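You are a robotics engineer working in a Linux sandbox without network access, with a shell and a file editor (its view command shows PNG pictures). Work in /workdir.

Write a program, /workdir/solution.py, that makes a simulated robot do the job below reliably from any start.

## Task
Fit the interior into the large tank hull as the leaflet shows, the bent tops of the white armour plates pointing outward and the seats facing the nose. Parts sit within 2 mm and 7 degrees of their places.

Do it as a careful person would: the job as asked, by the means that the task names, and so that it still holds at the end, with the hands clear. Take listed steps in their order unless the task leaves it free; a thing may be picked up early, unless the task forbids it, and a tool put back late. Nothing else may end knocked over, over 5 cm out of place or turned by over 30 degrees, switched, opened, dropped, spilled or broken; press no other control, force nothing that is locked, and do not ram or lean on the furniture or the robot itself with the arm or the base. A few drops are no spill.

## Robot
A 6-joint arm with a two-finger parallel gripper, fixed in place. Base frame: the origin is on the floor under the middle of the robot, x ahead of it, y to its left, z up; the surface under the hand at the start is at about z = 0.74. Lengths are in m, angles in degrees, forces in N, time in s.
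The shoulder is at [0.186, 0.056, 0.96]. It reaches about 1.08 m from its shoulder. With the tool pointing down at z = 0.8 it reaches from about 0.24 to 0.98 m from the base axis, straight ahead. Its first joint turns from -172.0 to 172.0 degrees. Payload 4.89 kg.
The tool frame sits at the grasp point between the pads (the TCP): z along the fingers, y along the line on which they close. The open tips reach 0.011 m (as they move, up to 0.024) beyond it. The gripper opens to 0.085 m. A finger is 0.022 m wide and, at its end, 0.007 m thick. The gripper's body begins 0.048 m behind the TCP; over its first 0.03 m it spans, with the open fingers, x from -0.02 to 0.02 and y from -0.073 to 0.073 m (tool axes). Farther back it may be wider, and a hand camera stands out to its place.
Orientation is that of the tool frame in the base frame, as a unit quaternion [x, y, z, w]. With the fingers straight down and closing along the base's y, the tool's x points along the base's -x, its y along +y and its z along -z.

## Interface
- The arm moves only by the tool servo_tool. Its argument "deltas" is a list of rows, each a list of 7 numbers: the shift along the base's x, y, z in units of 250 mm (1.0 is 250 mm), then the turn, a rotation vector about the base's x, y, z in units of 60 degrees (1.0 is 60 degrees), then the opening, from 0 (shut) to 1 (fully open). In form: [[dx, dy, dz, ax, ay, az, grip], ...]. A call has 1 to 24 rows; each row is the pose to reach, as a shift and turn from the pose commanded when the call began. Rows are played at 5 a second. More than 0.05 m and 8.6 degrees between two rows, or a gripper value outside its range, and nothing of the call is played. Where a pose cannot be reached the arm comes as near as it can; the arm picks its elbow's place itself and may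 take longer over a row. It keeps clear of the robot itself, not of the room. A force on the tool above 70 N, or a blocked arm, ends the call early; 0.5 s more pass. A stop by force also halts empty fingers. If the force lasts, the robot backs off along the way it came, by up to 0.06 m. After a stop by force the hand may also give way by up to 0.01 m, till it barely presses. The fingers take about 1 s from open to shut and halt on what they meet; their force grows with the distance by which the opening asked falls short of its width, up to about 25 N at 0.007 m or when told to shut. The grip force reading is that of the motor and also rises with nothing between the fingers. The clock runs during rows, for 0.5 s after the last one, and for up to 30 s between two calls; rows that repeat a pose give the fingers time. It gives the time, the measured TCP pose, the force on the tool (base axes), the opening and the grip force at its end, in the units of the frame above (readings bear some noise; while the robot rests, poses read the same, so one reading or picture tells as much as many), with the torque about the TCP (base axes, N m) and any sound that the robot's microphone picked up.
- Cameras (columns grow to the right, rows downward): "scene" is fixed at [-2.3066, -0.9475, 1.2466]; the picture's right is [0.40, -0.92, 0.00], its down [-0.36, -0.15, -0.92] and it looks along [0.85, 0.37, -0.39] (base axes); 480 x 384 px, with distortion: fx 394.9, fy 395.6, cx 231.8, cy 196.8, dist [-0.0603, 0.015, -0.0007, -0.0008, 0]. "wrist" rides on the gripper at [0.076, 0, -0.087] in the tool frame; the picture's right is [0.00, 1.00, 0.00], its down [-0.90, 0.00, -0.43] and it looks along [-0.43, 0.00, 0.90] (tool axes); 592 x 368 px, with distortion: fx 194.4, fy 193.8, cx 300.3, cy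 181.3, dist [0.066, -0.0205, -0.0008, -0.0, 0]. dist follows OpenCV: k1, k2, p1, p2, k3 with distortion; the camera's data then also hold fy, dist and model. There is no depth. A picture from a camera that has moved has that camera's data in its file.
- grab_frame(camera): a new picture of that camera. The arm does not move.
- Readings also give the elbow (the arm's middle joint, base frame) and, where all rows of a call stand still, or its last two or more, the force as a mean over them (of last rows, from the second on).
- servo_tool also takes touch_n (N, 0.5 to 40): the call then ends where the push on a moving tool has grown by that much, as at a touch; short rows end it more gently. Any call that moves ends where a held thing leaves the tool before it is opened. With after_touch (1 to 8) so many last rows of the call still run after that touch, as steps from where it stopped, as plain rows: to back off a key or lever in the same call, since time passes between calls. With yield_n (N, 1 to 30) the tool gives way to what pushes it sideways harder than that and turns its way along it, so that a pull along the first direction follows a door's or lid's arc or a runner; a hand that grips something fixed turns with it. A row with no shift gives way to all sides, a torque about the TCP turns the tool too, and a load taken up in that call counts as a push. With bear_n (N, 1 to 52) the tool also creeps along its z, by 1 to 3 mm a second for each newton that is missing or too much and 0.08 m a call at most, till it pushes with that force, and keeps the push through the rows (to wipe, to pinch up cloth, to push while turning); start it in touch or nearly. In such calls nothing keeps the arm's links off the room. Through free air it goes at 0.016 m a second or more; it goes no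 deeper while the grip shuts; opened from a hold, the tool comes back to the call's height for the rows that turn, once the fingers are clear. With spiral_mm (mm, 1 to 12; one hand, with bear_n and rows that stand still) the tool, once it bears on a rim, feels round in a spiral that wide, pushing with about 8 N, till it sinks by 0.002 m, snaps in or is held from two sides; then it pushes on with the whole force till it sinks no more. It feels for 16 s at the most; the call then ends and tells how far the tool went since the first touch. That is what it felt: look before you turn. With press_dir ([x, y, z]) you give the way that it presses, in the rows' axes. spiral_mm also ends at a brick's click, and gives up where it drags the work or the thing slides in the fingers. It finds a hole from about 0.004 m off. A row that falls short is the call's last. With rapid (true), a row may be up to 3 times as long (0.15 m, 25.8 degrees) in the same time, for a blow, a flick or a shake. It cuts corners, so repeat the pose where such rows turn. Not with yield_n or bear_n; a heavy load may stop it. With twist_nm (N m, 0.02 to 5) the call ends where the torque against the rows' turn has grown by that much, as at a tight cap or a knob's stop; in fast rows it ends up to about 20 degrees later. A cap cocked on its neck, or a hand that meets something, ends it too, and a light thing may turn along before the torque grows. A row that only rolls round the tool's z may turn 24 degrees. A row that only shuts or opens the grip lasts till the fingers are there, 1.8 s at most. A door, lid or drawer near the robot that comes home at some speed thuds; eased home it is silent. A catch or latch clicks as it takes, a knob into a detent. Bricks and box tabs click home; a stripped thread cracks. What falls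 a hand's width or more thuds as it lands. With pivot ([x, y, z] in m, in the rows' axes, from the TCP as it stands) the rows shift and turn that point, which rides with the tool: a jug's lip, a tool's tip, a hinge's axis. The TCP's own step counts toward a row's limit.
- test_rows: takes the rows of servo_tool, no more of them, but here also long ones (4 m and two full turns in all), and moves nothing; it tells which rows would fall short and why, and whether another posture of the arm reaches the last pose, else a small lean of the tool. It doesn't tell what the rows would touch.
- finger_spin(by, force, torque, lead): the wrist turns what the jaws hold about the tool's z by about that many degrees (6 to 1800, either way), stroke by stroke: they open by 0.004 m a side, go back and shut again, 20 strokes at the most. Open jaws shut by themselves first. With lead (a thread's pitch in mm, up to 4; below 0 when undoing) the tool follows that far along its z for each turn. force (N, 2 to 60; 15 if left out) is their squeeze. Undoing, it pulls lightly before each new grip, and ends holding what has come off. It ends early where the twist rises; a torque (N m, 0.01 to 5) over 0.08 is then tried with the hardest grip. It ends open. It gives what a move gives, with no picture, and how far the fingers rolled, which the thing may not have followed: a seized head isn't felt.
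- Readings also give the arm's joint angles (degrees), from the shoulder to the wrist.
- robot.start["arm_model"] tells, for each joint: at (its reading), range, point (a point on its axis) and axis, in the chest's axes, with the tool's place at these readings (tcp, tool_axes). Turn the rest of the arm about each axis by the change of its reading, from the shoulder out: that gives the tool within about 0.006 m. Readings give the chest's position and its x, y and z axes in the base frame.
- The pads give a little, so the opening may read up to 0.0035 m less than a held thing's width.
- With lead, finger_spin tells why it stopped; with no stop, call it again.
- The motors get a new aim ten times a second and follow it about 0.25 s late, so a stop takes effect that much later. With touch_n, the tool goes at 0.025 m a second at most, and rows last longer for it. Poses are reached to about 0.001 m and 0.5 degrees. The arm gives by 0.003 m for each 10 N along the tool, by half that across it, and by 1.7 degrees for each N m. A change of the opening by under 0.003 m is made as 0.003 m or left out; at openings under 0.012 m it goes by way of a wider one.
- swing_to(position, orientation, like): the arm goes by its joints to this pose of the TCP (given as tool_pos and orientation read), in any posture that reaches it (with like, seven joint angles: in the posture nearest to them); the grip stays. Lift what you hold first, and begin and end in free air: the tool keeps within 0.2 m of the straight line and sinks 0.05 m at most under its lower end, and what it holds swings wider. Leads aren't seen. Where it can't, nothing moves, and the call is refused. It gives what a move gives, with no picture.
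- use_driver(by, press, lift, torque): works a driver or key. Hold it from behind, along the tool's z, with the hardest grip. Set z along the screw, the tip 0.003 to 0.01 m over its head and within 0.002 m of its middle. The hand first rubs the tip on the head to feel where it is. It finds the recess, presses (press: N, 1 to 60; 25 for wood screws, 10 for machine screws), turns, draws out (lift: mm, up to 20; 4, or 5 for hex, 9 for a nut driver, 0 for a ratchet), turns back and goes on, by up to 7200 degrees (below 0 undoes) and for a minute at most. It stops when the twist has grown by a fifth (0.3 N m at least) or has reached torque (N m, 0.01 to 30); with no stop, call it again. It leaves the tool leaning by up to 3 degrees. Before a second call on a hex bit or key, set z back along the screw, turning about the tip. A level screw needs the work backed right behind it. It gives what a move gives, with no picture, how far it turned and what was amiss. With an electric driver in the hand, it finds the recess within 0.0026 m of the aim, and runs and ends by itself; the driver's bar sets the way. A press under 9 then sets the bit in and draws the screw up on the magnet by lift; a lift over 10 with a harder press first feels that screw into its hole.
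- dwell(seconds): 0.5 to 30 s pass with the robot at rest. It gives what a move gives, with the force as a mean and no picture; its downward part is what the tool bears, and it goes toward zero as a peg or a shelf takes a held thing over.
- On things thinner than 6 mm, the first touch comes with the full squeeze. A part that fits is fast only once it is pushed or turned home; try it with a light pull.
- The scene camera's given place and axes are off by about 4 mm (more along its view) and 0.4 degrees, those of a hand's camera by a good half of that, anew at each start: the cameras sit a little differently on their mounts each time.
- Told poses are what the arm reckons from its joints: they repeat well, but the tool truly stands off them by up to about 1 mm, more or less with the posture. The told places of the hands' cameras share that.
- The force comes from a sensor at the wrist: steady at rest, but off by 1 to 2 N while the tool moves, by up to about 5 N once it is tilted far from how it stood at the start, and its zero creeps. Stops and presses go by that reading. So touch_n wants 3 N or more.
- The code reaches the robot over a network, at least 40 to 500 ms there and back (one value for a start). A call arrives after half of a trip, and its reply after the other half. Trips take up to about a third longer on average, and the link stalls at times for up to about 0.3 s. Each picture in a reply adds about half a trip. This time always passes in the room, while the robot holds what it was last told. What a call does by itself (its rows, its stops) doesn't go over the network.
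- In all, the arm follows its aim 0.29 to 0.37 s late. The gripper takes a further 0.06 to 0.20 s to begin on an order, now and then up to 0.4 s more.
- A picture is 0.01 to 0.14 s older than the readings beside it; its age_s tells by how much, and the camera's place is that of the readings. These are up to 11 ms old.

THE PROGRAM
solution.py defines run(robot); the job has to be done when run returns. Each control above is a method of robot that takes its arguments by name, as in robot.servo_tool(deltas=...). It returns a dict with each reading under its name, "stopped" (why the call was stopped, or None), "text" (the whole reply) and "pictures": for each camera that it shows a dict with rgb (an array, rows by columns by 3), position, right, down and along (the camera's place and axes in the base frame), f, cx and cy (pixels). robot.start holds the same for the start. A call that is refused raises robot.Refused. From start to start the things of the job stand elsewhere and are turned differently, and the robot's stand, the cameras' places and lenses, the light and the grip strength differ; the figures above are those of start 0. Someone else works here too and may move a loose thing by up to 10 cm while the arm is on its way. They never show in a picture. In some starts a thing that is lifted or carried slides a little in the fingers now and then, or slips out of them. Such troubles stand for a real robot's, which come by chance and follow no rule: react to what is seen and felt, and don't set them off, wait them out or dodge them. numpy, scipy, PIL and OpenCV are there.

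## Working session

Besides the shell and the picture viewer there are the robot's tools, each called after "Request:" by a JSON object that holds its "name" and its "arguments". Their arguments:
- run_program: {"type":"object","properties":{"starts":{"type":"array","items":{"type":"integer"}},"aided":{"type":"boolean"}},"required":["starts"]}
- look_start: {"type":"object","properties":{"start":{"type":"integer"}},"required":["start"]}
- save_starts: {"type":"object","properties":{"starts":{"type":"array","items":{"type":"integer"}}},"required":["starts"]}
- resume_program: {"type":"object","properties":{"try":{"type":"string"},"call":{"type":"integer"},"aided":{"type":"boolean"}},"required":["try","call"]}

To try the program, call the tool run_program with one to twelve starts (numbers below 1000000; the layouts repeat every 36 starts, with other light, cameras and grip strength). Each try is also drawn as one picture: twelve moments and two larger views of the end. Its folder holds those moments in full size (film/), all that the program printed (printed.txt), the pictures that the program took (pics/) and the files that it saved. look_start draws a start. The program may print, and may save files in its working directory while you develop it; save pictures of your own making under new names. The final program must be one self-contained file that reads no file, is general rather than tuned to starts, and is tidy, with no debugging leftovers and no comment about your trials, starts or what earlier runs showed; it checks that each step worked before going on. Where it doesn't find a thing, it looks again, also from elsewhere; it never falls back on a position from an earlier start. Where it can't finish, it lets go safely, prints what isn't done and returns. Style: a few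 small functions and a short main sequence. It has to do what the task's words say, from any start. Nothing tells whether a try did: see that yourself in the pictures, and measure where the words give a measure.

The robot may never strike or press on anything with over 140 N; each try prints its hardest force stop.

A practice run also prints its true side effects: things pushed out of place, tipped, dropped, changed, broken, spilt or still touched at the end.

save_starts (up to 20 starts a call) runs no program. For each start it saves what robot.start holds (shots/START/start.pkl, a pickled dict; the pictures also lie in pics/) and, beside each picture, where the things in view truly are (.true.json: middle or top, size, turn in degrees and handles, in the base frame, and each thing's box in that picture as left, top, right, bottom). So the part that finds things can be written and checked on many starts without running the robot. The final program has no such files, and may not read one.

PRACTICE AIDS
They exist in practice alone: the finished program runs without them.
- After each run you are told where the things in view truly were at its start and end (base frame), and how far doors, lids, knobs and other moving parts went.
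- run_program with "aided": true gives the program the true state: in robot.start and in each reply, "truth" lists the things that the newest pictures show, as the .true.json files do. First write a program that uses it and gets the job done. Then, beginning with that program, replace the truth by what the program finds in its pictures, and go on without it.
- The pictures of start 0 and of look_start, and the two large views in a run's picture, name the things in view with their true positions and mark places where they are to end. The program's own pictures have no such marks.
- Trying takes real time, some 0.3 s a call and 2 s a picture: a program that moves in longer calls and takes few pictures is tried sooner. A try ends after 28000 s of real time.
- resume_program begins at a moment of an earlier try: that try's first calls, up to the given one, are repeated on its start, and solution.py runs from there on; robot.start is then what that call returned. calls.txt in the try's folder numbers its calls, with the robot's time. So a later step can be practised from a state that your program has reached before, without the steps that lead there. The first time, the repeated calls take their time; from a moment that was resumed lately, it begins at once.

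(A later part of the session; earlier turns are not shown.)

```bash
cd /workdir && python3 ev.py 027; cat runs/027_start298/notes.txt | cut -c1-220 | tail -80
```

```text
027_start288 
027_start294 
027_start298 med:NO | sho:NO
027_start301 
027_start303 
027_start305 
027_start309 
027_start312 
027_start313 
027_start314 
027_start316 
027_start319 
437 1005s check <short plate [ 320.  -150.     6.4] t90 p0.75 e0.84> -> <short plate [ 319.3 -149.8    6. ] t89 p0.85 e0.87> <short plate [ 319.2 -149.8    6.3] t90 p0.84 e0.92>
437 1005s plan <short plate [ 319.2 -149.8    6.3] t90 p0.84 e0.92> [291,-149 d0 w30 L56 h-179 c3.7] [40,-153 d10 w30 L34 h90 c4.3] [40,-153 d10 w13 L11 h0 c1.7] [126,46 d8 w13 L11 h0 c1.8] n4 [0. 0. 2.] None
439 1016s before <short plate [ 319.2 -149.8    6.3] t90 p0.84 e0.92> <short plate [ 319.3 -149.8    6. ] t89 p0.85 e0.90> <short plate [ 319.3 -149.9    6. ] t89 p0.89 e1.00>
440 1019s reached [-0.8  0.4  0.3] [ 2.6 -0.9  2.5]
443 1024s lifted True 30 30.00 [ 2.8 -0.4  2.1]
446 1031s in hand <short plate [  40.7 -147.7   98.1] t0 p0.47 e0.89> <short plate [  40.6 -147.6   97.8] t0 p0.47 e0.89> [0.4 0.  0.4] 0.09 30.00 False
447 1034s hover [-0.6 -0.9  0.2]
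449 1038s landed [0. 0.] [-0.4 -0.6  8.7] [ 0.5  2.  -1. ]
450 1042s pushed [-0.4 -0.9  0.2] [0.1 2.5 1.9]
456 1051s check <short plate [  40.  -148.6   28. ] t0 p0.84 e0.92> -> <short plate [  40.  -147.7   27.6] t1 p0.62 e0.95S> <short plate [  40.  -147.7   27.6] t1 p0.62 e0.95S>
456 1051s plan <short plate [  40.  -147.7   27.6] t1 p0.62 e0.95S> [40,-152 d0 w13 L11 h0 c1.7] [126,46 d8 w13 L11 h0 c1.8] n2 [0. 0. 2.] None
459 1067s before <short plate [  40.  -147.7   27.6] t1 p0.62 e0.95S> <short plate [  40.  -147.8   27.4] t1 p0.68 e0.96S> <short plate [  40.  -147.9   27.4] t1 p0.92 e1.00>
460 1070s reached [-0.1 -0.1  0.2] [ 0.4  0.9 -0.9]
463 1075s lifted True 12.80 12.80 [ 0.2  1.1 -1.7]
465 1079s in hand <short plate [125.6  51.1 126.2] t1 p0.37 e0.85> <short plate [125.5  51.1 126.1] t1 p0.33 e0.83> [-0.2  0.1 -0. ] -0.14 12.80 False
466 1083s hover [ 0.  -0.4  0.7]
468 1088s landed [0. 0.] [-0.1 -0.3 -0.4] [-0.5  1.2 -0.1]
474 1097s check <short plate [126.   50.4  56. ] t0 p0.62 e0.95S> -> <short plate [125.8  50.8  55.8] t0 p0.44 e0.88S> <short plate [125.8  50.8  55.8] t0 p0.44 e0.88S>
474 1097s SEATED <short plate [125.8  50.8  55.8] t0 p0.44 e0.88S> [-0.2  0.4 -0.2] [-0.3 -0.   0.2]
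478 1104s follow <medium plate [-155.5 -110.4    6. ] t79 p0.79 e0.86> -> <medium plate [-155.4 -111.3    5.8] t78 p0.89 e0.93>
478 1104s follow <short plate [-217.1 -202.4    4. ] t101 p0.70 e0.88> -> <short plate [-217.2 -203.3    4.1] t101 p0.76 e0.82>
478 1104s check <long plate [-190.2 -159.2   27.2] t5 p0.67 e0.90S> -> <long plate [-189.9 -160.3   26.9] t8 p0.69 e0.98S> <long plate [-189.9 -160.3   26.9] t8 p0.69 e0.98S>
478 1104s plan <long plate [-189.9 -160.3   26.9] t8 p0.69 e0.98S> [-189,-152 d0 w13 L13 h-179 c1.7] [30,-46 d8 w13 L11 h-180 c1.7] n2 [0. 0. 2.] None
481 1117s before <long plate [-189.9 -160.3   26.9] t8 p0.69 e0.98S> <long plate [-189.9 -160.3   26.9] t7 p0.70 e0.98S> <long plate [-189.9 -160.3   26.9] t7 p0.84 e0.99>
482 1120s reached [0.2 0.2 0.6] [0.6 0.1 0.7]
485 1125s lifted True 12.80 12.80 [0.8 0.1 0.2]
487 1129s in hand <long plate [ 30.1 -50.1 125.9] t0 p0.10 e0.56> <long plate [ 29.4 -50.1 125.3] t1 p0.10 e0.66> [0.6 0.  0.7] 1.06 12.80 False
488 1133s hover [-0.5  0.1  0.4]
490 1136s landed [0. 0.] [0.6 0.2 9.6] [0.1 0.1 0.5]
492 1139s landed [1.1 0. ] [ 0.2 -0.   9.6] [1.2 0.5 1.2]
494 1142s landed [-1.1 -0. ] [-0.2 -0.1 10. ] [1.2 0.1 1.1]
496 1145s landed [0.  1.1] [-0.6  1.  11.1] [ 0.1  0.5 -0.1]
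498 1148s landed [-0.  -1.1] [ 0.1 -0.5 10.3] [ 1.7 -0.5  0.1]
500 1151s landed [0. 0.] [ 0.4 -0.3 10.3] [ 0.8 -0.1 -0.3]
502 1154s landed [1.1 1.1] [ 1.2  0.3 11.1] [0.4 0.2 0.4]
504 1157s landed [-1.1 -1.1] [-1.3 -0.6  9.8] [1.  0.2 0.5]
506 1160s landed [ 1.1 -1.1] [ 0.3 -0.9 10.4] [0.6 0.  0.3]
508 1163s landed [-1.1  1.1] [-0.9 -0.2 10.3] [-0.6  1.6 -0.5]
510 1166s landed [2.2 0. ] [ 2.7  0.2 10.6] [0.3 0.9 0.4]
512 1169s landed [-2.2 -0. ] [-2.7  0.3 10.1] [0.9 0.  1.1]
514 1172s landed [0.  2.2] [ 0.   2.2 11.7] [-0.2  0.5  0.6]
516 1175s landed [-0.  -2.2] [ 0.1 -1.  11.1] [ 0.8 -0.1  0.5]
521 1190s PRINT the long plate did not go into its place
525 1196s follow <medium plate [-155.4 -111.3    5.8] t78 p0.89 e0.93> -> <medium plate [-155.4 -111.3    6. ] t77 p0.84 e0.92>
525 1196s follow <short plate [-217.2 -203.3    4.1] t101 p0.76 e0.82> -> <short plate [-217.1 -203.3    4.4] t102 p0.72 e0.82>
525 1196s check <long plate [-190.  -160.2   38.9] t8 p0.69 e0.98S> -> <long plate [-190.4 -160.2   26.8] t7 p0.57 e0.85S> <long plate [-190.4 -160.2   26.8] t7 p0.57 e0.85S>
525 1196s plan <long plate [-190.4 -160.2   26.8] t7 p0.57 e0.85S> [-190,-152 d0 w13 L13 h-1 c2.2] [30,-46 d8 w13 L11 h-0 c2.2] n2 [0. 0. 2.] None
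528 1209s before <long plate [-190.4 -160.2   26.8] t7 p0.57 e0.85S> <long plate [-190.4 -160.3   26.8] t7 p0.66 e0.89S> <long plate [-190.3 -160.4   26.7] t7 p0.89 e0.97>
529 1212s reached [ 0.6 -0.2 -0.3] [ 0.   0.9 -1.1]
532 1218s lifted True 12.80 13.20 [ 0.1  0.8 -1.9]
534 1222s in hand <long plate [ 30.3 -49.5 125.8] t0 p0.57 e0.93> <long plate [ 30.5 -49.5 126.3] t0 p0.59 e0.94> [ 0.3  0.  -0.4] -0.01 12.80 False
535 1226s hover [ 0.4 -0.8  0.3]
537 1230s landed [0. 0.] [0.4 0.2 5.5] [ 0.4  0.5 -1.7]
538 1233s pushed [-0.2 -0.1 -0.7] [ 0.6  0.6 -1.4]
544 1243s check <long plate [ 30.  -50.4  56. ] t0 p0.57 e0.85S> -> <long plate [ 29.8 -50.3  55.4] t1 p0.65 e0.96S> <long plate [ 29.8 -50.3  55.4] t1 p0.65 e0.96S>
544 1243s SEATED <long plate [ 29.8 -50.3  55.4] t1 p0.65 e0.96S> [-0.2  0.1 -0.6] [ 0.6 -0.  -0. ]
548 1251s check <medium plate [-155.4 -111.3    6. ] t77 p0.84 e0.92> -> <medium plate [-155.3 -111.6    5.9] t78 p0.85 e0.97> <medium plate [-155.3 -111.6    5.9] t78 p0.85 e0.97>
548 1251s plan <medium plate [-155.3 -111.6    5.9] t78 p0.85 e0.97> [-138,-134 d0 w40 L36 h134 c16.0] [348,-150 d0 w40 L33 h180 c4.4] [348,-150 d0 w40 L57 h0 c3.6] [245,25 d10 w40 L23 h-0 c3.2] [245,25 d10 w13 L0 h-90 c
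551 1271s before <medium plate [-155.3 -111.6    5.9] t78 p0.85 e0.97> <medium plate [-155.3 -111.6    5.9] t78 p0.88 e0.96> <medium plate [-155.3 -111.5    5.9] t78 p0.92 e1.00>
552 1274s reached [-0.1  0.4  0.4] [ 0.9 -0.4  1.5]
555 1280s lifted True 40 40.00 [ 0.6 -0.4  0.8]
556 1282s STOPPED stopped in row 5: the held thing left the tool; the commanded pose is now the measured one []
558 1286s PRINT the arm was stopped on its way
562 1292s check <medium plate [-148.9 -113.1   63.8] t79 p0.85 e0.97> -> <medium plate [-149.1 -112.5   64.4] t80 p-0.85 e0.33> <medium plate [-176.7 -109.3    2.8] t78 p0.82 e0.90>
562 1292s PRINT no way was found to take the medium plate
566 1330s check <medium plate [-176.7 -109.3    2.8] t78 p0.82 e0.90> -> <medium plate [-176.7 -109.1    2.3] t78 p0.88 e0.86> <medium plate [-176.7 -109.1    2.3] t78 p0.88 e0.86>
566 1330s PRINT no way was found to take the medium plate
570 1366s check <medium plate [-176.7 -109.1    2.3] t78 p0.88 e0.86> -> <medium plate [-176.9 -109.3    2.5] t78 p0.85 e0.90> <medium plate [-176.9 -109.3    2.5] t78 p0.84 e0.90>
570 1366s PRINT no way was found to take the medium plate
574 1402s check <medium plate [-176.9 -109.3    2.5] t78 p0.84 e0.90> -> <medium plate [-176.7 -109.1    2.3] t78 p0.87 e0.94> <medium plate [-176.7 -109.1    2.3] t78 p0.87 e0.94>
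574 1402s PRINT no way was found to take the medium plate
578 1437s check <medium plate [-176.7 -109.1    2.3] t78 p0.87 e0.94> -> <medium plate [-176.7 -109.3    3. ] t78 p0.88 e0.85> <medium plate [-176.7 -109.3    3. ] t78 p0.88 e0.85>
578 1437s PRINT no way was found to take the medium plate
582 1473s check <medium plate [-176.7 -109.3    3. ] t78 p0.88 e0.85> -> <medium plate [-176.4 -109.1    2.2] t78 p0.82 e0.82> <medium plate [-176.4 -109.1    2.2] t78 p0.82 e0.84>
582 1473s PRINT no way was found to take the medium plate
586 1509s check <medium plate [-176.4 -109.1    2.2] t78 p0.82 e0.84> -> <medium plate [-176.8 -109.2    2.1] t78 p0.88 e0.93> <medium plate [-176.8 -109.2    2.1] t78 p0.88 e0.93>
586 1509s PRINT no way was found to take the medium plate
586 1509s PRINT the medium plate could not be fitted
587 1542s PRINT Not fitted: medium plate, short plate
588 1542s cpu 484.03
```

```bash
cd /workdir && wc -l src/*.py && cat src/f_plan.py
```

```text
  245 src/a_geometry.py
  131 src/b_models.py
  141 src/c_arm.py
  188 src/d_edges.py
  335 src/e_find.py
  220 src/f_plan.py
  390 src/g_do.py
 1650 total


# ---------------------------------------------------------------- planning how to take and set down a part

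def plate_faces(half):
    return [(Y, (0, 4.4, 51), 12.8, 5, 0), (X, (0, 4.4, 51), 2 * half, 5, 0), (Y, (0, 0, 25), 4, 8, 2),
            (X, (0, 0, 30), 2 * half, 2, 1), *[(X, (0, 0, z), 2 * half, 2, 2) for z in (4, 11, 18, 42)],
            (Z, (0, 0, 28), 56, 2, 1), *[(Z, (x, 0, 28), 56, 2, 3) for x in (3 - half, half - 3)]]


BULKHEAD_FACES = [(X, (0, y, z), 4, 5, 1) for y, z in ((-34, 47), (34, 47), (-46, 27), (46, 27))] + [
    (Z, (0, y, 27), 54, 2, 1) for y in (-44, 0, 44)]

# Faces that the pads can press: closing axis, middle, distance apart, half size, and how much worse than the best.
FACES = {
    'gearbox': [(X, (0, 0, 30), 34, 10, 0), (X, (0, 0, 18), 34, 10, .5), (Z, (0, 0, 26), 52, 1, 1)],
    'engine': [(Y, (0, 0, 38), 45.8, 4, 0), (X, (0, 0, 21), 80, 8, 2)],
    'air cleaner': [(pose(turn=a * Z)[:3, 0], (0, 0, 9), 33.6, 2, 0) for a in range(0, 180, 45)],
    'radiator': [(Y, (0, 0, 47), 10, 6, 0), (X, (0, 0, 44), 76, 4, 2), (X, (0, 0, 27), 76, 4, 2)],
    'locker': [(X, (0, 0, 13), 22, 7, 0), (Y, (0, 0, 10), 56, 8, .5), (Z, (0, 0, 10.4), 20.9, 8, .5)],
    'seat': [(Y, (-9, 0, 32), 26, 3, .3), (Y, (-5, 0, 13), 26, 5, 0), (X, (-9.6, 0, 35), 6.8, 5, 2),
             (X, (0, 0, 8), 26, 4, 1)],
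    'fan bulkhead': [(X, (0, 0, 43), 9, 5, 0), *BULKHEAD_FACES],
    'engine bulkhead': [(X, (0, 0, 46), 4, 7, 0), *BULKHEAD_FACES],
    'long plate': plate_faces(26), 'medium plate': plate_faces(20), 'short plate': plate_faces(15)}

STANDOFF, MOVE_COST, DARING_COST, BLOCKED_COST = 45, 6, 20, 30

Grip = namedtuple('Grip', 'at width cost')
Step = namedtuple('Step', 'grip exit station blocker')


def opened(width, tight=False):
    """The opening for reaching round a part, or for just letting go of it."""
    return int(np.clip(width + (5.5 if tight else 8), 9, 85))


@lru_cache(1)
def grips_of(name):
    """Tool poses in the part's frame that touch it with the pads alone."""
    grips, edges = [], SHAPES[name].outline(5)[0]
    for axis, middle, width, size, penalty in FACES[name]:
        across = unit(np.cross(axis, Z + 1e-6 * X))
        frame = pose(middle)
        frame[:3, :3] = np.array([across, axis, np.cross(across, axis)]).T
        turn, aside, depth = np.array(list(product(np.arange(0, 360, 11.25), (-9, -5, 0, 5, 9), (1, 3, 6, 10, 15)))).T
        tools = frame @ pose(turn=np.outer(turn, Y)) @ pose(np.c_[aside, 0 * aside, depth - tip(width)])
        cost = penalty + 10 / (np.minimum(11 - np.abs(aside), depth) + size)
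        bare = gap(apply(inv(tools), edges), [Body(hand_shape(round(width + 4)))], 2).min(1) > 1.1
        grips += [Grip(tool @ roll, width, c) for roll in pose(turn=[0 * Z, 180 * Z]) for tool, c in zip(tools[bare], cost[bare])]
    return grips


def arm_room(arm, tools, bodies, slack=0):
    """How much room the wrist's joints have at each tool pose; none where the arm does not get there."""
    joints, _, good = posture(arm.bench @ tools, slack)
    return np.where(good, gap(apply(inv(arm.bench), joints), bodies, 120).min(1) - 72 + slack, -99)


def room(shape, poses, bodies, reach=6, hollow=()):
    """The least distance between the shape at any of the poses and the bodies."""
    points = apply(poses, shape.outline(5)[0])
    least = gap(points, bodies, reach, hollow).min()
    lo, hi = points.min((0, 1)) - reach, points.max((0, 1)) + reach
    for body in bodies:
        edges, *_, paint = body.shape.outline(4)
        edges = apply(body.at, edges[~np.isin(paint, hollow)])
        edges = edges[((edges > lo) & (edges < hi)).all(1)]
        if len(edges):
            least = min(least, gap(apply(inv(poses), edges), [Body(shape)], reach).min())
    return least


def rising(exit=2 * Z):
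    """The shifts on the way from where a part lies into the open: a little up, sideways, and on up."""
    return pose([exit * (k / 3, k / 3, 1) for k in range(4)] + [exit + z * Z for z in (5, 10, 18, 28, 40, 54, 70)])


def way_out(part, bodies):
    """The shift after which the part can rise with the most room."""
    def merit(exit):
        way = rising(exit) @ part.at
        blocked = exit[:2].any() and room(part.shape, way[:4], bodies, 1) < -.7
        return room(part.shape, way[5:], bodies, 4, (RACK, RIM)) - norm(exit) / 25 - 99 * blocked

    exits = [pose(turn=a * Z)[:3, :3] @ (far, 0, up) for far, up, a in product((5, 12, 22, 40), (2, 13), range(0, 360, 45))]
    return 2 * Z if merit(2 * Z) > 1 else max([2 * Z, *exits], key=merit)


def free_spots(part, bodies, count=4):
    """The roomiest places on level ground, well apart from each other."""
    spots = np.array([(x, y, 0.) for x in range(-480, 400, 10) for y in range(-150, 60, 10)])
    spots[:, 2] = ground(spots)
    level = np.ptp(ground(spots[:, None] + (part.shape.radius + 8) * unit(BEARINGS[::10] * (1, 1, 0))), axis=1) == 0
    tall = [Body(STANDS, pose(20 * Z)), *(b for b in bodies if b.shape is not TABLE)]
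    free = np.min([gap(spots + z * Z, tall, 110) for z in (5, 25)], 0)
    merit = np.where(level & (free > part.shape.radius + 10), free - norm(spots - part.middle, axis=1) / 25, -np.inf)
    chosen = []
    while len(chosen) < count and np.isfinite(merit.max()):
        chosen.append(spots[merit.argmax()])
        merit[norm(spots - chosen[-1], axis=1) < 150] = -np.inf
    return chosen


def grounded(shape, spots, turns, cost=0):
    """Stations on the ground at the spots, in each of the turns and all round the compass."""
    poses = [pose(spot, yaw * Z) @ turn @ pose(-shape.middle) for spot, turn, yaw in product(spots, turns, range(0, 360, 45))]
    return [Station(sunk(shape, at), 0, cost) for at in poses]


def stopovers(part, spots, bodies, daring):
    """Where the part can be set down on its way: in an empty rack that fits it, or on free ground.
    Only if daring, it is stood on a narrow side."""
    shape = part.shape
    racks = [rack for rack in racks_for(part.name) if room(shape, rising() @ rack.at, bodies, 4, (RACK,)) > 1.9]
    return racks + grounded(shape, spots, shape.rests(12)) + grounded(shape, spots * daring, shape.rests(), 2 * DARING_COST)


def rightings(part, spots):
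    """For a part that lies upside down: where it can be let go aslant, so that it falls onto its foot."""
    turns = pose(turn=25 * np.array([X, -X, Y, -Y]))
    falls_upright = (angle(part.shape.lands(-turns[:, 2, :3]), -Z) < 1) & (part.at[2, 2] < -.3)
    return grounded(part.shape, spots, turns[falls_upright], DARING_COST)


def tightness(free):
    """What it costs to have so little room. Grazing something is the last resort."""
    return np.select([free > .8, free > -1.2], [3 / np.maximum(free, .8), 12 - 5 * free], np.inf)


def rough_costs(arm, station, grips, tools, corners, bodies):
    """What each grip costs at the station, judged by lean, reach and the room at the hand's corners."""
    tools, cost = station.at @ tools, np.full(len(tools), np.inf)
    lean = angle(tools[:, :3, 2], -Z)
    k = np.flatnonzero((lean < 65) & (np.abs(tools[:, 2, 1]) < .65))
    k = k[arm.reaches(tools[k]) & arm.reaches(pose(90 * Z) @ tools[k])]
    points = apply(station.at, corners[k])
    over = (points[..., 2] - ground(points)).min(1)
    k, points, over = k[over > -1], points[over > -1], over[over > -1]
    if len(k):
        free = gap(points, [b for b in bodies if b.shape is not TABLE], 6).min(1)
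        squint = angle(tools[k, :3, :3] @ (-.6, 0, .8), -Z)
        awkward = (lean[k] / (35 if station.depth else 50)) ** 2 + lean[k] / 90 + (squint / 60) ** 2
        cost[k] = awkward + tightness(free) + 1.5 / np.clip(over, .7, 4) + 4 * np.maximum(.7 - over, 0)
    return cost


def exact_cost(arm, tool, opening, exit, fixed, loose):
    """What the hand's way in and out adds to the cost, and the loose part that is in that way, if any."""
    back = tool @ pose(np.outer((0, -8, -18, -30, -STANDOFF), Z))
    path = np.vstack([back, pose([25 * Z, 55 * Z]) @ back[-1], rising(exit)[[0, 3, 5, 7, 9]] @ tool])
    hand = hand_shape(opening)
    if arm_room(arm, path, fixed).min() < 0 or room(hand, path, [b for b in fixed if b.shape is TABLE]) < -1:
        return np.inf, None
    free = room(hand, path, [b for b in fixed if b.shape is not TABLE])
    if np.isinf(tightness(free)):
        return np.inf, None
    tightest, blocker = min([(room(hand, path, [b]), b) for b in loose if norm(b.middle - tool[:3, 3]) < 200],
                            key=lambda pair: pair[0], default=(9, None))
    if tightest < .8:
        return BLOCKED_COST + tightness(free), blocker
    return max(tightness(min(free, tightest)) - 1, 0), None


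def cheapest(cost, extra, goal):
    """The (station, grip) pairs of the cheapest chain of moves from station 0 to a goal."""
    to_go = np.where(goal, 0, np.inf)
    for _ in range(4):
        onward = cost + (to_go + extra)[:, None]
        held, next_station = onward.min(0), onward.argmin(0)
        to_go = np.where(goal, 0, (cost + held).min(1) + MOVE_COST)
    chain, here = [], 0
    while np.isfinite(to_go[0]) and not goal[here]:
        grip = (cost[here] + held).argmin()
        chain += [(here, grip), (next_station[grip], grip)]
        here = next_station[grip]
    return chain


def closeness(tools, other):
    """How nearly the fingers stand as at the other tool pose, from 0 to 1."""
    lean, twist = (angle(tools[:, :3, k], other[:3, k]) for k in (2, 1))
    return np.exp(-norm(tools[:, :3, 3] - other[:3, 3], axis=1) / 8 - (lean + np.minimum(twist, 180 - twist)) / 20)


def plan(arm, part, goals, fixed, loose, mishaps=(), daring=False):
    """The first move toward one of the goals; without goals, to any stopover.
    It shuns the tool poses at which something went wrong before."""
    grips = grips_of(part.name)
    tools = np.array([g.at for g in grips])
    corners = np.float32([apply(g.at, np.resize(hand_shape(opened(g.width, True)).corners, (120, 3))) for g in grips])
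    spots = free_spots(part, fixed + loose)
    ends = goals and goals + rightings(part, spots)
    stations = [Station(part.at, 0, 0), *ends, *stopovers(part, spots, fixed + loose, daring)]
    goal = np.array([0 < k <= (len(ends) or len(stations)) for k in range(len(stations))])
    exit = way_out(part, fixed)
    cost = np.array([rough_costs(arm, station, grips, tools, corners, fixed) for station in stations])
    cost += np.array([g.cost for g in grips]) / 2
    for mishap in mishaps:
        cost += [3 * closeness(tools, inv(station.at) @ mishap) for station in stations]
    cost[1:1 + len(goals)] += [10 * ('plate' in part.name and g.width > 25) for g in grips]
    blockers, extra = {}, np.array([station.cost for station in stations])
    for _ in range(1500):
        chain = cheapest(cost, extra, goal)
        fresh = [pair for pair in chain if pair not in blockers]
        if not fresh:
            break
        s, g = fresh[0]
        opening = opened(grips[g].width, goal[s])
        more, blockers[s, g] = exact_cost(arm, stations[s].at @ tools[g], opening, 2 * Z if s else exit, fixed, loose)
        cost[s, g] += more
    if fresh or not chain:
        if daring:
            raise Trouble(f'no way was found to take the {part.name}')
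        return plan(arm, part, goals, fixed, loose, mishaps, True)
    way = np.vstack([rising(exit)[3:] @ part.at, rising() @ stations[chain[1][0]].at])
    covers = [b for b in loose if room(part.shape, way, [b], 1) < -1]
    blocker = next(filter(None, covers + [blockers[pair] for pair in chain]), None)
    DEBUG['chain'] = [(stations[s], grips[g], cost[s, g]) for s, g in chain], len(blockers)  #D
    return Step(grips[chain[0][1]], exit, stations[chain[1][0]], blocker)
```

```bash
cd /workdir && cat src/g_do.py
```

```text
# ---------------------------------------------------------------- moving about and looking

HOME = upright((0, -120, 200), -90)

# Where the camera goes to see the whole bench: x, y, heading, lean.
ROUND = [(0, -190, -90, 0), (-200, -190, -90, 0), (-400, -190, -90, 0), (-400, 90, 90, 0), (-200, 90, 90, 0),
         (-120, 40, 90, -35), (120, 40, 90, -35), (0, 90, 90, 0), (200, 90, 90, 0), (400, 90, 90, 0),
         (400, -190, -90, 0), (200, -190, -90, 0)]


def travel(arm, goal, bodies, *load):
    """Goes up, across and down to a tool pose, no higher than needed.
    A load, given in the tool frame, is carried well inside the table's edge."""
    moving = [Body(hand_shape(round(max(arm.opening, arm.grip)))), *load]

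    def raised(tool, height):
        lowest = min(apply(tool @ b.at, b.shape.corners)[:, 2].min() for b in moving)
        return pose(max(height - lowest, 0) * Z) @ tool

    insets = [(tool, -130 - (tool @ (*b.middle, 1))[1]) for tool in (arm.at, goal) for b in load]
    inland = [pose(inset * Y) @ tool for tool, inset in insets if inset > 10]
    for margin, via, height in product((13, 3), (inland, [], [HOME]), (70, 90, 115, 145, 180)):
        stops = [raised(tool, height) for tool in (arm.at, *via, goal)]
        path = inv(arm.bench) @ np.vstack([
            between(arm.bench @ a, arm.bench @ b, np.linspace(0, 1, 16 + int(norm(a - b) / 20)))
            for a, b in zip(stops, stops[1:])])
        if (arm_room(arm, path, bodies, 7).min() > 0
                and all(room(b.shape, path @ b.at, bodies, 14) > margin for b in moving)):
            if not arm.move(*stops, goal):
                raise Trouble('the arm was stopped on its way')
            return
    raise Trouble('no free way was found for the arm')


def look_round(arm, bodies):
    views, base = [], inv(arm.bench)[:3, 3] * (1, 1, 0)
    changes = sorted(product(range(-90, 91, 15), (0, -10, 10, -20), range(0, 151, 30)), key=lambda c: np.abs(c).sum())
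    turn, tilt, back = np.array(changes).T
    for x, y, heading, lean in ROUND:
        tools = upright((0, 0, 0), heading + turn, lean + tilt)
        eyes = (x, y, 250) + DICE.uniform(-12, 12, 3) + np.outer(back, unit(base - (x, y, 0)))
        tools[:, :3, 3] = eyes - (tools @ MOUNT)[:, :3, 3]
        free = arm_room(arm, tools, bodies) > 10
        if free.any():
            travel(arm, tools[free.argmax()], bodies)
            views.append(arm.picture())
    return views


def look_at(arm, scene, target, whim=0, earlier=()):
    """Two pictures of a body, from either side of it and away from where earlier ones were taken."""
    heading, lean, far = np.array(list(product(range(0, 360, 20), (0, -20, 20, -35), (1, 1.25, 1.5)))).T
    sights = far[:, None, None] * np.array([(-70, -45, 155), (70, -45, 155)])
    tools = upright(target.middle, heading, lean)[:, None] @ MOUNT @ pose(-sights) @ inv(MOUNT)
    tools[..., :3, 3] -= (upright((0, 0, 0), heading, lean) @ MOUNT)[:, None, :3, 3]
    points, area, _ = target.shape.skin(10)
    points, area, bodies = apply(target.at, points), area @ target.at[:3, :3].T, scene.bodies(but=target)

    def shown(eye):
        return np.maximum(area @ unit(eye - target.middle), 0) @ (cast(eye, points - eye, bodies)[0] > .95)

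    cost = np.full(len(tools), np.inf)
    for k in np.flatnonzero(arm.reaches(tools).all(1)):
        eyes = (tools[k] @ MOUNT)[:, :3, 3]
        turning = abs(posture(arm.bench @ tools[k, 0])[1] - posture(arm.told)[1])
        repeats = sum(np.exp(-norm(eyes - view.at[:3, 3], axis=1) / 50).sum() for view in earlier)
        cost[k] = (abs(lean[k]) / 40 + 2 * far[k] + turning / 200 + 3 * repeats + whim * DICE.uniform()
                   - np.log([shown(eye) + 50 for eye in eyes]).sum())
    bodies = scene.bodies()
    for k in np.argsort(cost)[:np.isfinite(cost).sum()]:
        if arm_room(arm, tools[k], bodies).min() > 5 and room(hand_shape(round(arm.grip)), tools[k], bodies, 19) > 18:
            views = []
            for tool in sorted(tools[k], key=lambda tool: norm(tool - arm.at)):
                travel(arm, tool, bodies)
                views.append(arm.picture())
            return views
    raise Trouble('no place was found to look from')


class Scene:
    """What is known to stand on the bench."""

    def __init__(self):
        self.fixtures, self.fitted, self.loose, self.mishaps = list(FIXTURES), {}, [], []

    def fixed(self):
        return [*self.fixtures, *self.fitted.values()]

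    def bodies(self, but=None):
        return [b for b in self.fixed() + self.loose if b is not but]

    def missing(self):
        names = Counter(name for name, _ in STEPS) - Counter(part.name for part in [*self.fitted.values(), *self.loose])
        return list(names.elements())

    def survey(self, views):
        self.loose = []
        self.loose = find_parts(self.missing(), views, self.bodies())
        note('found', *self.loose)  #D

    def follow(self, part, views):
        """Puts a loose part where new pictures show it, or forgets it if they show that it is gone."""
        others = self.bodies(but=part)
        if len(views_of(part.middle, views, others)) > 1:
            seen = track(part.name, part.at, views, others)
            note('follow', part, '->', seen)  #D
            if not .3 < seen.trust < .6:
                self.loose.remove(part)
                self.loose += [seen] if seen.trust >= .6 else []


def clear_fit(name):
    """The share of a part's edges that fits when its pose is right. Dark, rounded parts show fewer."""
    return .6 if name in ('gearbox', 'seat', 'radiator') else .72


def set_up(arm, scene):
    find_hull(arm)
    views, wide = study_hull(arm), look_round(arm, scene.bodies())
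    calibrate(arm, views + wide, (5, 5, 1.5, 2))
    balance_white(arm, wide)
    scene.fixtures.append(find_leaflet(sorted(wide, key=lambda view: -view.at[1, 2])[:6]))
    scene.survey(wide)
    if scene.missing():
        scene.loose += find_parts(scene.missing(), look_round(arm, scene.bodies()), scene.bodies())
        note('found', *scene.loose)  #D


def inspect(arm, scene, part, whim):
    """Looks at a loose part from close by, from more sides if in doubt. Gives it anew, or None if it isn't there."""
    views, spot, unknown = look_at(arm, scene, part, whim), part.middle, Counter(scene.missing())
    for other in [p for p in scene.loose if p is not part and norm(p.middle - spot) < 90]:
        scene.follow(other, views)
    others = scene.bodies(but=part)
    seen = track(part.name, part.at, views, others)
    first = seen  #D
    if seen.trust < .9:
        seen = likeliest([seen, search(lookalikes(part.name), spot, views, others)])
    note('check', part, '->', first, seen)  #D
    for _ in range(2):
        if .3 < seen.trust and min(seen.trust + .1, seen.edges + .1 * seen.slotted) < clear_fit(seen.name):
            views = views + look_at(arm, scene, part, whim, views)
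            rivals = [search(lookalikes(part.name), at, views, others, tumbled=True) for at in (spot, seen.middle)]
            seen = likeliest([*rivals, *(track(p.name, p.at, views, others) for p in (part, seen))])
            note('again', *rivals, seen)  #D
    scene.loose.remove(part)
    scene.loose += [seen] if seen.trust > .5 else []
    lost = Counter(scene.missing()) - unknown
    if lost and not part.rumoured:
        for found in find_parts(lost.elements(), views, scene.bodies(), spot - 150, spot + 150):
            found.rumoured = True
            scene.loose.append(found)
            note('nearby', found)  #D
    return seen if seen in scene.loose else None


def candidate(arm, scene, name, goal, whim):
    """The loose part to try next for a socket. If none is known, the whole bench is searched again."""
    for _ in range(3):
        count = Counter(part.name for part in scene.loose + list(scene.fitted.values()))
        parts = ([part for part in scene.loose if part.name == name]
                 or [part for part in scene.loose if part.name in lookalikes(name) and count[part.name] > 2])
        if parts:
            return min(parts, key=lambda part: norm(part.middle - goal.at[:3, 3]) * (1 + whim * DICE.uniform()))
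        scene.survey(look_round(arm, scene.bodies()))
    raise Trouble(f'no {name} was found')


# ---------------------------------------------------------------- handling a part

SQUEEZE = 3.2

# The limits for merely checking that a part is at a pose.
AS_IS = dict(rounds=((1.5, 0), (1, 0)), freedom=(.2, .2, .2, .4, .4, .4))

# The shifts that are tried in turn when a foot lands on a rim.
FEELERS = 1.1 * np.array([0 * X, X, -X, Y, -Y, 0 * X, X + Y, -X - Y, X - Y, Y - X, 2 * X, -2 * X, 2 * Y, -2 * Y])


def let_go(arm, opening):
    arm.set_grip(opening)
    arm.move(arm.at @ pose(-12 * Z), arm.at @ pose(-STANDOFF * Z), step=12)


def pinch(arm, width):
    """Closes in two steps to a little under the width, for a hard squeeze breaks the parts."""
    arm.set_grip(min(width + 2.3, arm.opening - 3.3))
    if arm.opening < width + 4:
        arm.set_grip(width - SQUEEZE)
    return holds(arm, width)


def holds(arm, width):
    return abs(arm.opening - width) < 1.8


def reach_round(arm, scene, part, grip):
    """Brings the open fingers round the part. Gives it as a body in the tool frame."""
    arm.grip, others = opened(grip.width), scene.bodies(but=part)
    travel(arm, part.at @ grip.at @ pose(-STANDOFF * Z), scene.bodies())
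    view = arm.picture()
    seen = track(part.name, part.at, [*part.views, view], others)
    alone = Sighting(part.name, seen.at, [view], [Evidence(view, others, seen.middle)], others, **AS_IS)
    note('before', part, seen, alone)  #D
    if alone.trust < .35 or norm(seen.middle - part.middle) > 4:
        raise Trouble(f'the {part.name} is not where it was')
    tool = seen.at @ grip.at
    arm.move(tool @ pose(-30 * Z), tool, touch_n=4)
    short = (inv(arm.at) @ tool)[:3, 3]
    note('reached', short, arm.force)  #D
    if norm(short) > 2.5:
        let_go(arm, arm.grip)
        raise Trouble(f'the fingers met something at the {part.name}')
    return Body(part.shape, pose(short * (1, 0, 1)) @ inv(grip.at))


def in_hand(arm, scene, name, held):
    """The held part as a new picture shows it. One picture tells little depth, so only a clear slide is believed."""
    def merit(seen):
        return seen.edges - .03 * norm(seen.middle - still.middle) - .012 * norm(rotvec(seen.at @ inv(still.at)))

    view, others = arm.picture(), scene.bodies()
    evidence = [Evidence(view, others, Body(held.shape, arm.at @ held.at).middle)]
    still = Sighting(name, arm.at @ held.at, [view], evidence, others, **AS_IS)
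    starts = [pose(-drop * Z) @ arm.at @ pose(turn=turn * Y) @ held.at for drop in (0, 3, 7) for turn in (0, -8, 8)]
    slid = max((Sighting(name, start, [view], evidence, others, freedom=(1.5, .1, 1.5, .1, 3, .1), axes=arm.at[:3, :3])
                for start in starts), key=merit)
    change = inv(arm.at) @ slid.at @ inv(held.at)  #D
    clear = merit(slid) > still.edges + .15 and slid.edges > clear_fit(name) + .03
    note('in hand', still, slid, apply(change, held.middle[None])[0] - held.middle, rotvec(change)[1], arm.opening, clear)  #D
    return Body(held.shape, inv(arm.at) @ slid.at) if clear else held


def lower(arm, held, station):
    """Lowers the part onto the station, feeling for the socket if it lands on the rim."""
    def over(height, shift=0 * X):
        return pose(height * Z + shift) @ station.at @ inv(held.at)

    def height():
        return (arm.at @ held.at - station.at)[2, 3]

    arm.move(over(62), over(station.depth + 4), touch_n=5)
    note('hover', (arm.at - over(station.depth + 4))[:3, 3])  #D
    if height() > station.depth + 12:
        return False
    for count, shift in enumerate(FEELERS):
        arm.move(over(max(station.depth, height()) + 2, shift), step=4)
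        arm.move(over(-2, shift), step=1.3, touch_n=3.5)
        note('landed', shift[:2], (arm.at @ held.at - station.at)[:3, 3], arm.force)  #D
        if 1.2 < height() < station.depth + 1:
            arm.move(over(-1.5, shift), step=.8, touch_n=8, yield_n=1)
            note('pushed', (arm.at @ held.at - station.at)[:3, 3], arm.force)  #D
        if height() < (station.depth - 3 if count < 5 else max(station.depth, 7.5) + .5) or not station.depth:
            return True
    return False


def carry(arm, scene, name, held, step):
    """Takes the lifted part over the station and lowers it there."""
    travel(arm, pose(70 * Z) @ step.station.at @ inv(held.at), scene.bodies(), held)
    held = in_hand(arm, scene, name, held)
    if not (holds(arm, step.grip.width) and lower(arm, held, step.station)):
        raise Trouble(f'the {name} did not go into its place')


def put_back(arm, scene, held, origin, way_back):
    """Lowers the held part where it came up, if there is a way back, or else where it is."""
    if way_back:
        with suppress(Trouble):
            arm.move(pose(25 * Z) @ arm.at, step=10, touch_n=12)
            travel(arm, pose(70 * Z) @ origin, scene.bodies(), held)
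    arm.move(pose((origin - arm.at)[2, 3] * Z) @ arm.at, step=3, touch_n=4)


def transfer(arm, scene, part, step):
    """Takes the part to the step's station. If that fails, it is put back, or noted where it fell."""
    held, width = reach_round(arm, scene, part, step.grip), step.grip.width
    if not pinch(arm, width):
        note('pinched', width, arm.opening)  #D
        let_go(arm, opened(width))
        raise Trouble(f'the {part.name} was not gripped well')
    scene.loose.remove(part)
    origin = pose(step.exit * (1, 1, 0)) @ arm.at
    lifted = arm.move(*rising(step.exit)[[0, 3, 6] if step.exit[:2].any() else [0, 6]] @ arm.at, touch_n=12)
    note('lifted', lifted, step.grip.width, arm.opening, arm.force)  #D
    try:
        if not lifted:
            raise Trouble(f'the {part.name} could not be lifted')
        carry(arm, scene, part.name, held, step)
        part.at = step.station.at
    except Trouble:
        if holds(arm, width):
            put_back(arm, scene, held, origin, lifted)
            part.at = arm.at @ held.at
        else:
            part.at = sunk(part.shape, arm.at @ held.at, relief(arm.at[:3, 3], scene.bodies()))
        raise
    finally:
        scene.loose.append(part)
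        let_go(arm, opened(width, tight=True))


def seated(part, goals):
    """Whether the part's foot is down in one of the goals. A thin part leans a little in its socket's play."""
    return any(norm((part.at - goal.at)[:3, 3] * (1, 1, 1.6)) < 3 and norm(rotvec(part.at @ inv(goal.at))) < 7.5
               for goal in goals)


def fit(arm, scene, name, goals):
    """Brings a part of that name into its socket, by way of racks or free ground where need be."""
    part, troubles = None, 0
    for _ in range(30):
        try:
            part = part if part in scene.loose else candidate(arm, scene, name, goals[0], troubles)
            part = inspect(arm, scene, part, troubles)
            if part and part.name == name and seated(part, goals):
                return part
            if part:
                part = advance(arm, scene, part, goals * (part.name == name))
        except Trouble as trouble:
            print(trouble)
            troubles += 1
            if troubles > 7:
                break
    raise Trouble(f'the {name} could not be fitted')


def advance(arm, scene, part, goals):
    """Moves the part a step toward its goals, or aside if it has none. Gives the part to look at next."""
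    step = plan(arm, part, goals, scene.fixed(), [other for other in scene.loose if other is not part], scene.mishaps)
    note('plan', part, DEBUG['chain'], step.exit, step.blocker)  #D
    if step.blocker:
        return step.blocker
    scene.mishaps += [part.at @ step.grip.at, step.station.at @ step.grip.at]
    transfer(arm, scene, part, step)
    del scene.mishaps[-2:]
    return part if goals else None


def review(arm, scene):
    """Looks over all fitted parts once more. One that has been knocked out of its place counts as loose again."""
    views = [view for number in (1, 5, 7) for view in look_at(arm, scene, scene.fitted[number])]
    for number, part in list(scene.fitted.items()):
        goals, others = STEPS[number][1], scene.bodies(but=part)
        near = views_of(part.middle + 15 * Z, views, others)
        seen = near and track(part.name, part.at, near, others)
        note('review', part, seen, len(near))  #D
        if seen and not (seen.trust > .5 and seated(seen, goals)):
            scene.loose.append(scene.fitted.pop(number))
            seen = inspect(arm, scene, part, 0)
            if seen and (seated(seen, goals) or seen.edges < clear_fit(seen.name)):
                scene.loose.remove(seen)
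                scene.fitted[number] = part


def assemble(arm, scene):
    for _ in range(3):
        for number, (name, goals) in enumerate(STEPS):
            if number not in scene.fitted:
                part = scene.fitted[number] = fit(arm, scene, name, goals)
                scene.loose.remove(part)
                goal = min(goals, key=lambda goal: norm(goal.at - part.at))  #D
                note('SEATED', part, part.middle - Body(part.shape, goal.at).middle, rotvec(part.at @ inv(goal.at)))  #D
        review(arm, scene)
        if len(scene.fitted) == len(STEPS):
            return


def withdraw(arm, scene):
    try:
        travel(arm, HOME, scene.bodies())
    except Trouble:
        arm.move(pose(40 * Z) @ arm.at, touch_n=5)


def run(robot):
    arm, scene = Arm(robot), Scene()
    DEBUG['arm'], DEBUG['scene'] = arm, scene  #D
    try:
        set_up(arm, scene)
        assemble(arm, scene)
    except Trouble as trouble:
        print(trouble)
    if scene.fitted or scene.loose:
        withdraw(arm, scene)
    left = [name for number, (name, _) in enumerate(STEPS) if number not in scene.fitted]
    print('Not fitted: ' + ', '.join(left) if left else 'All parts are fitted.')
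    arm.picture()  #D
```

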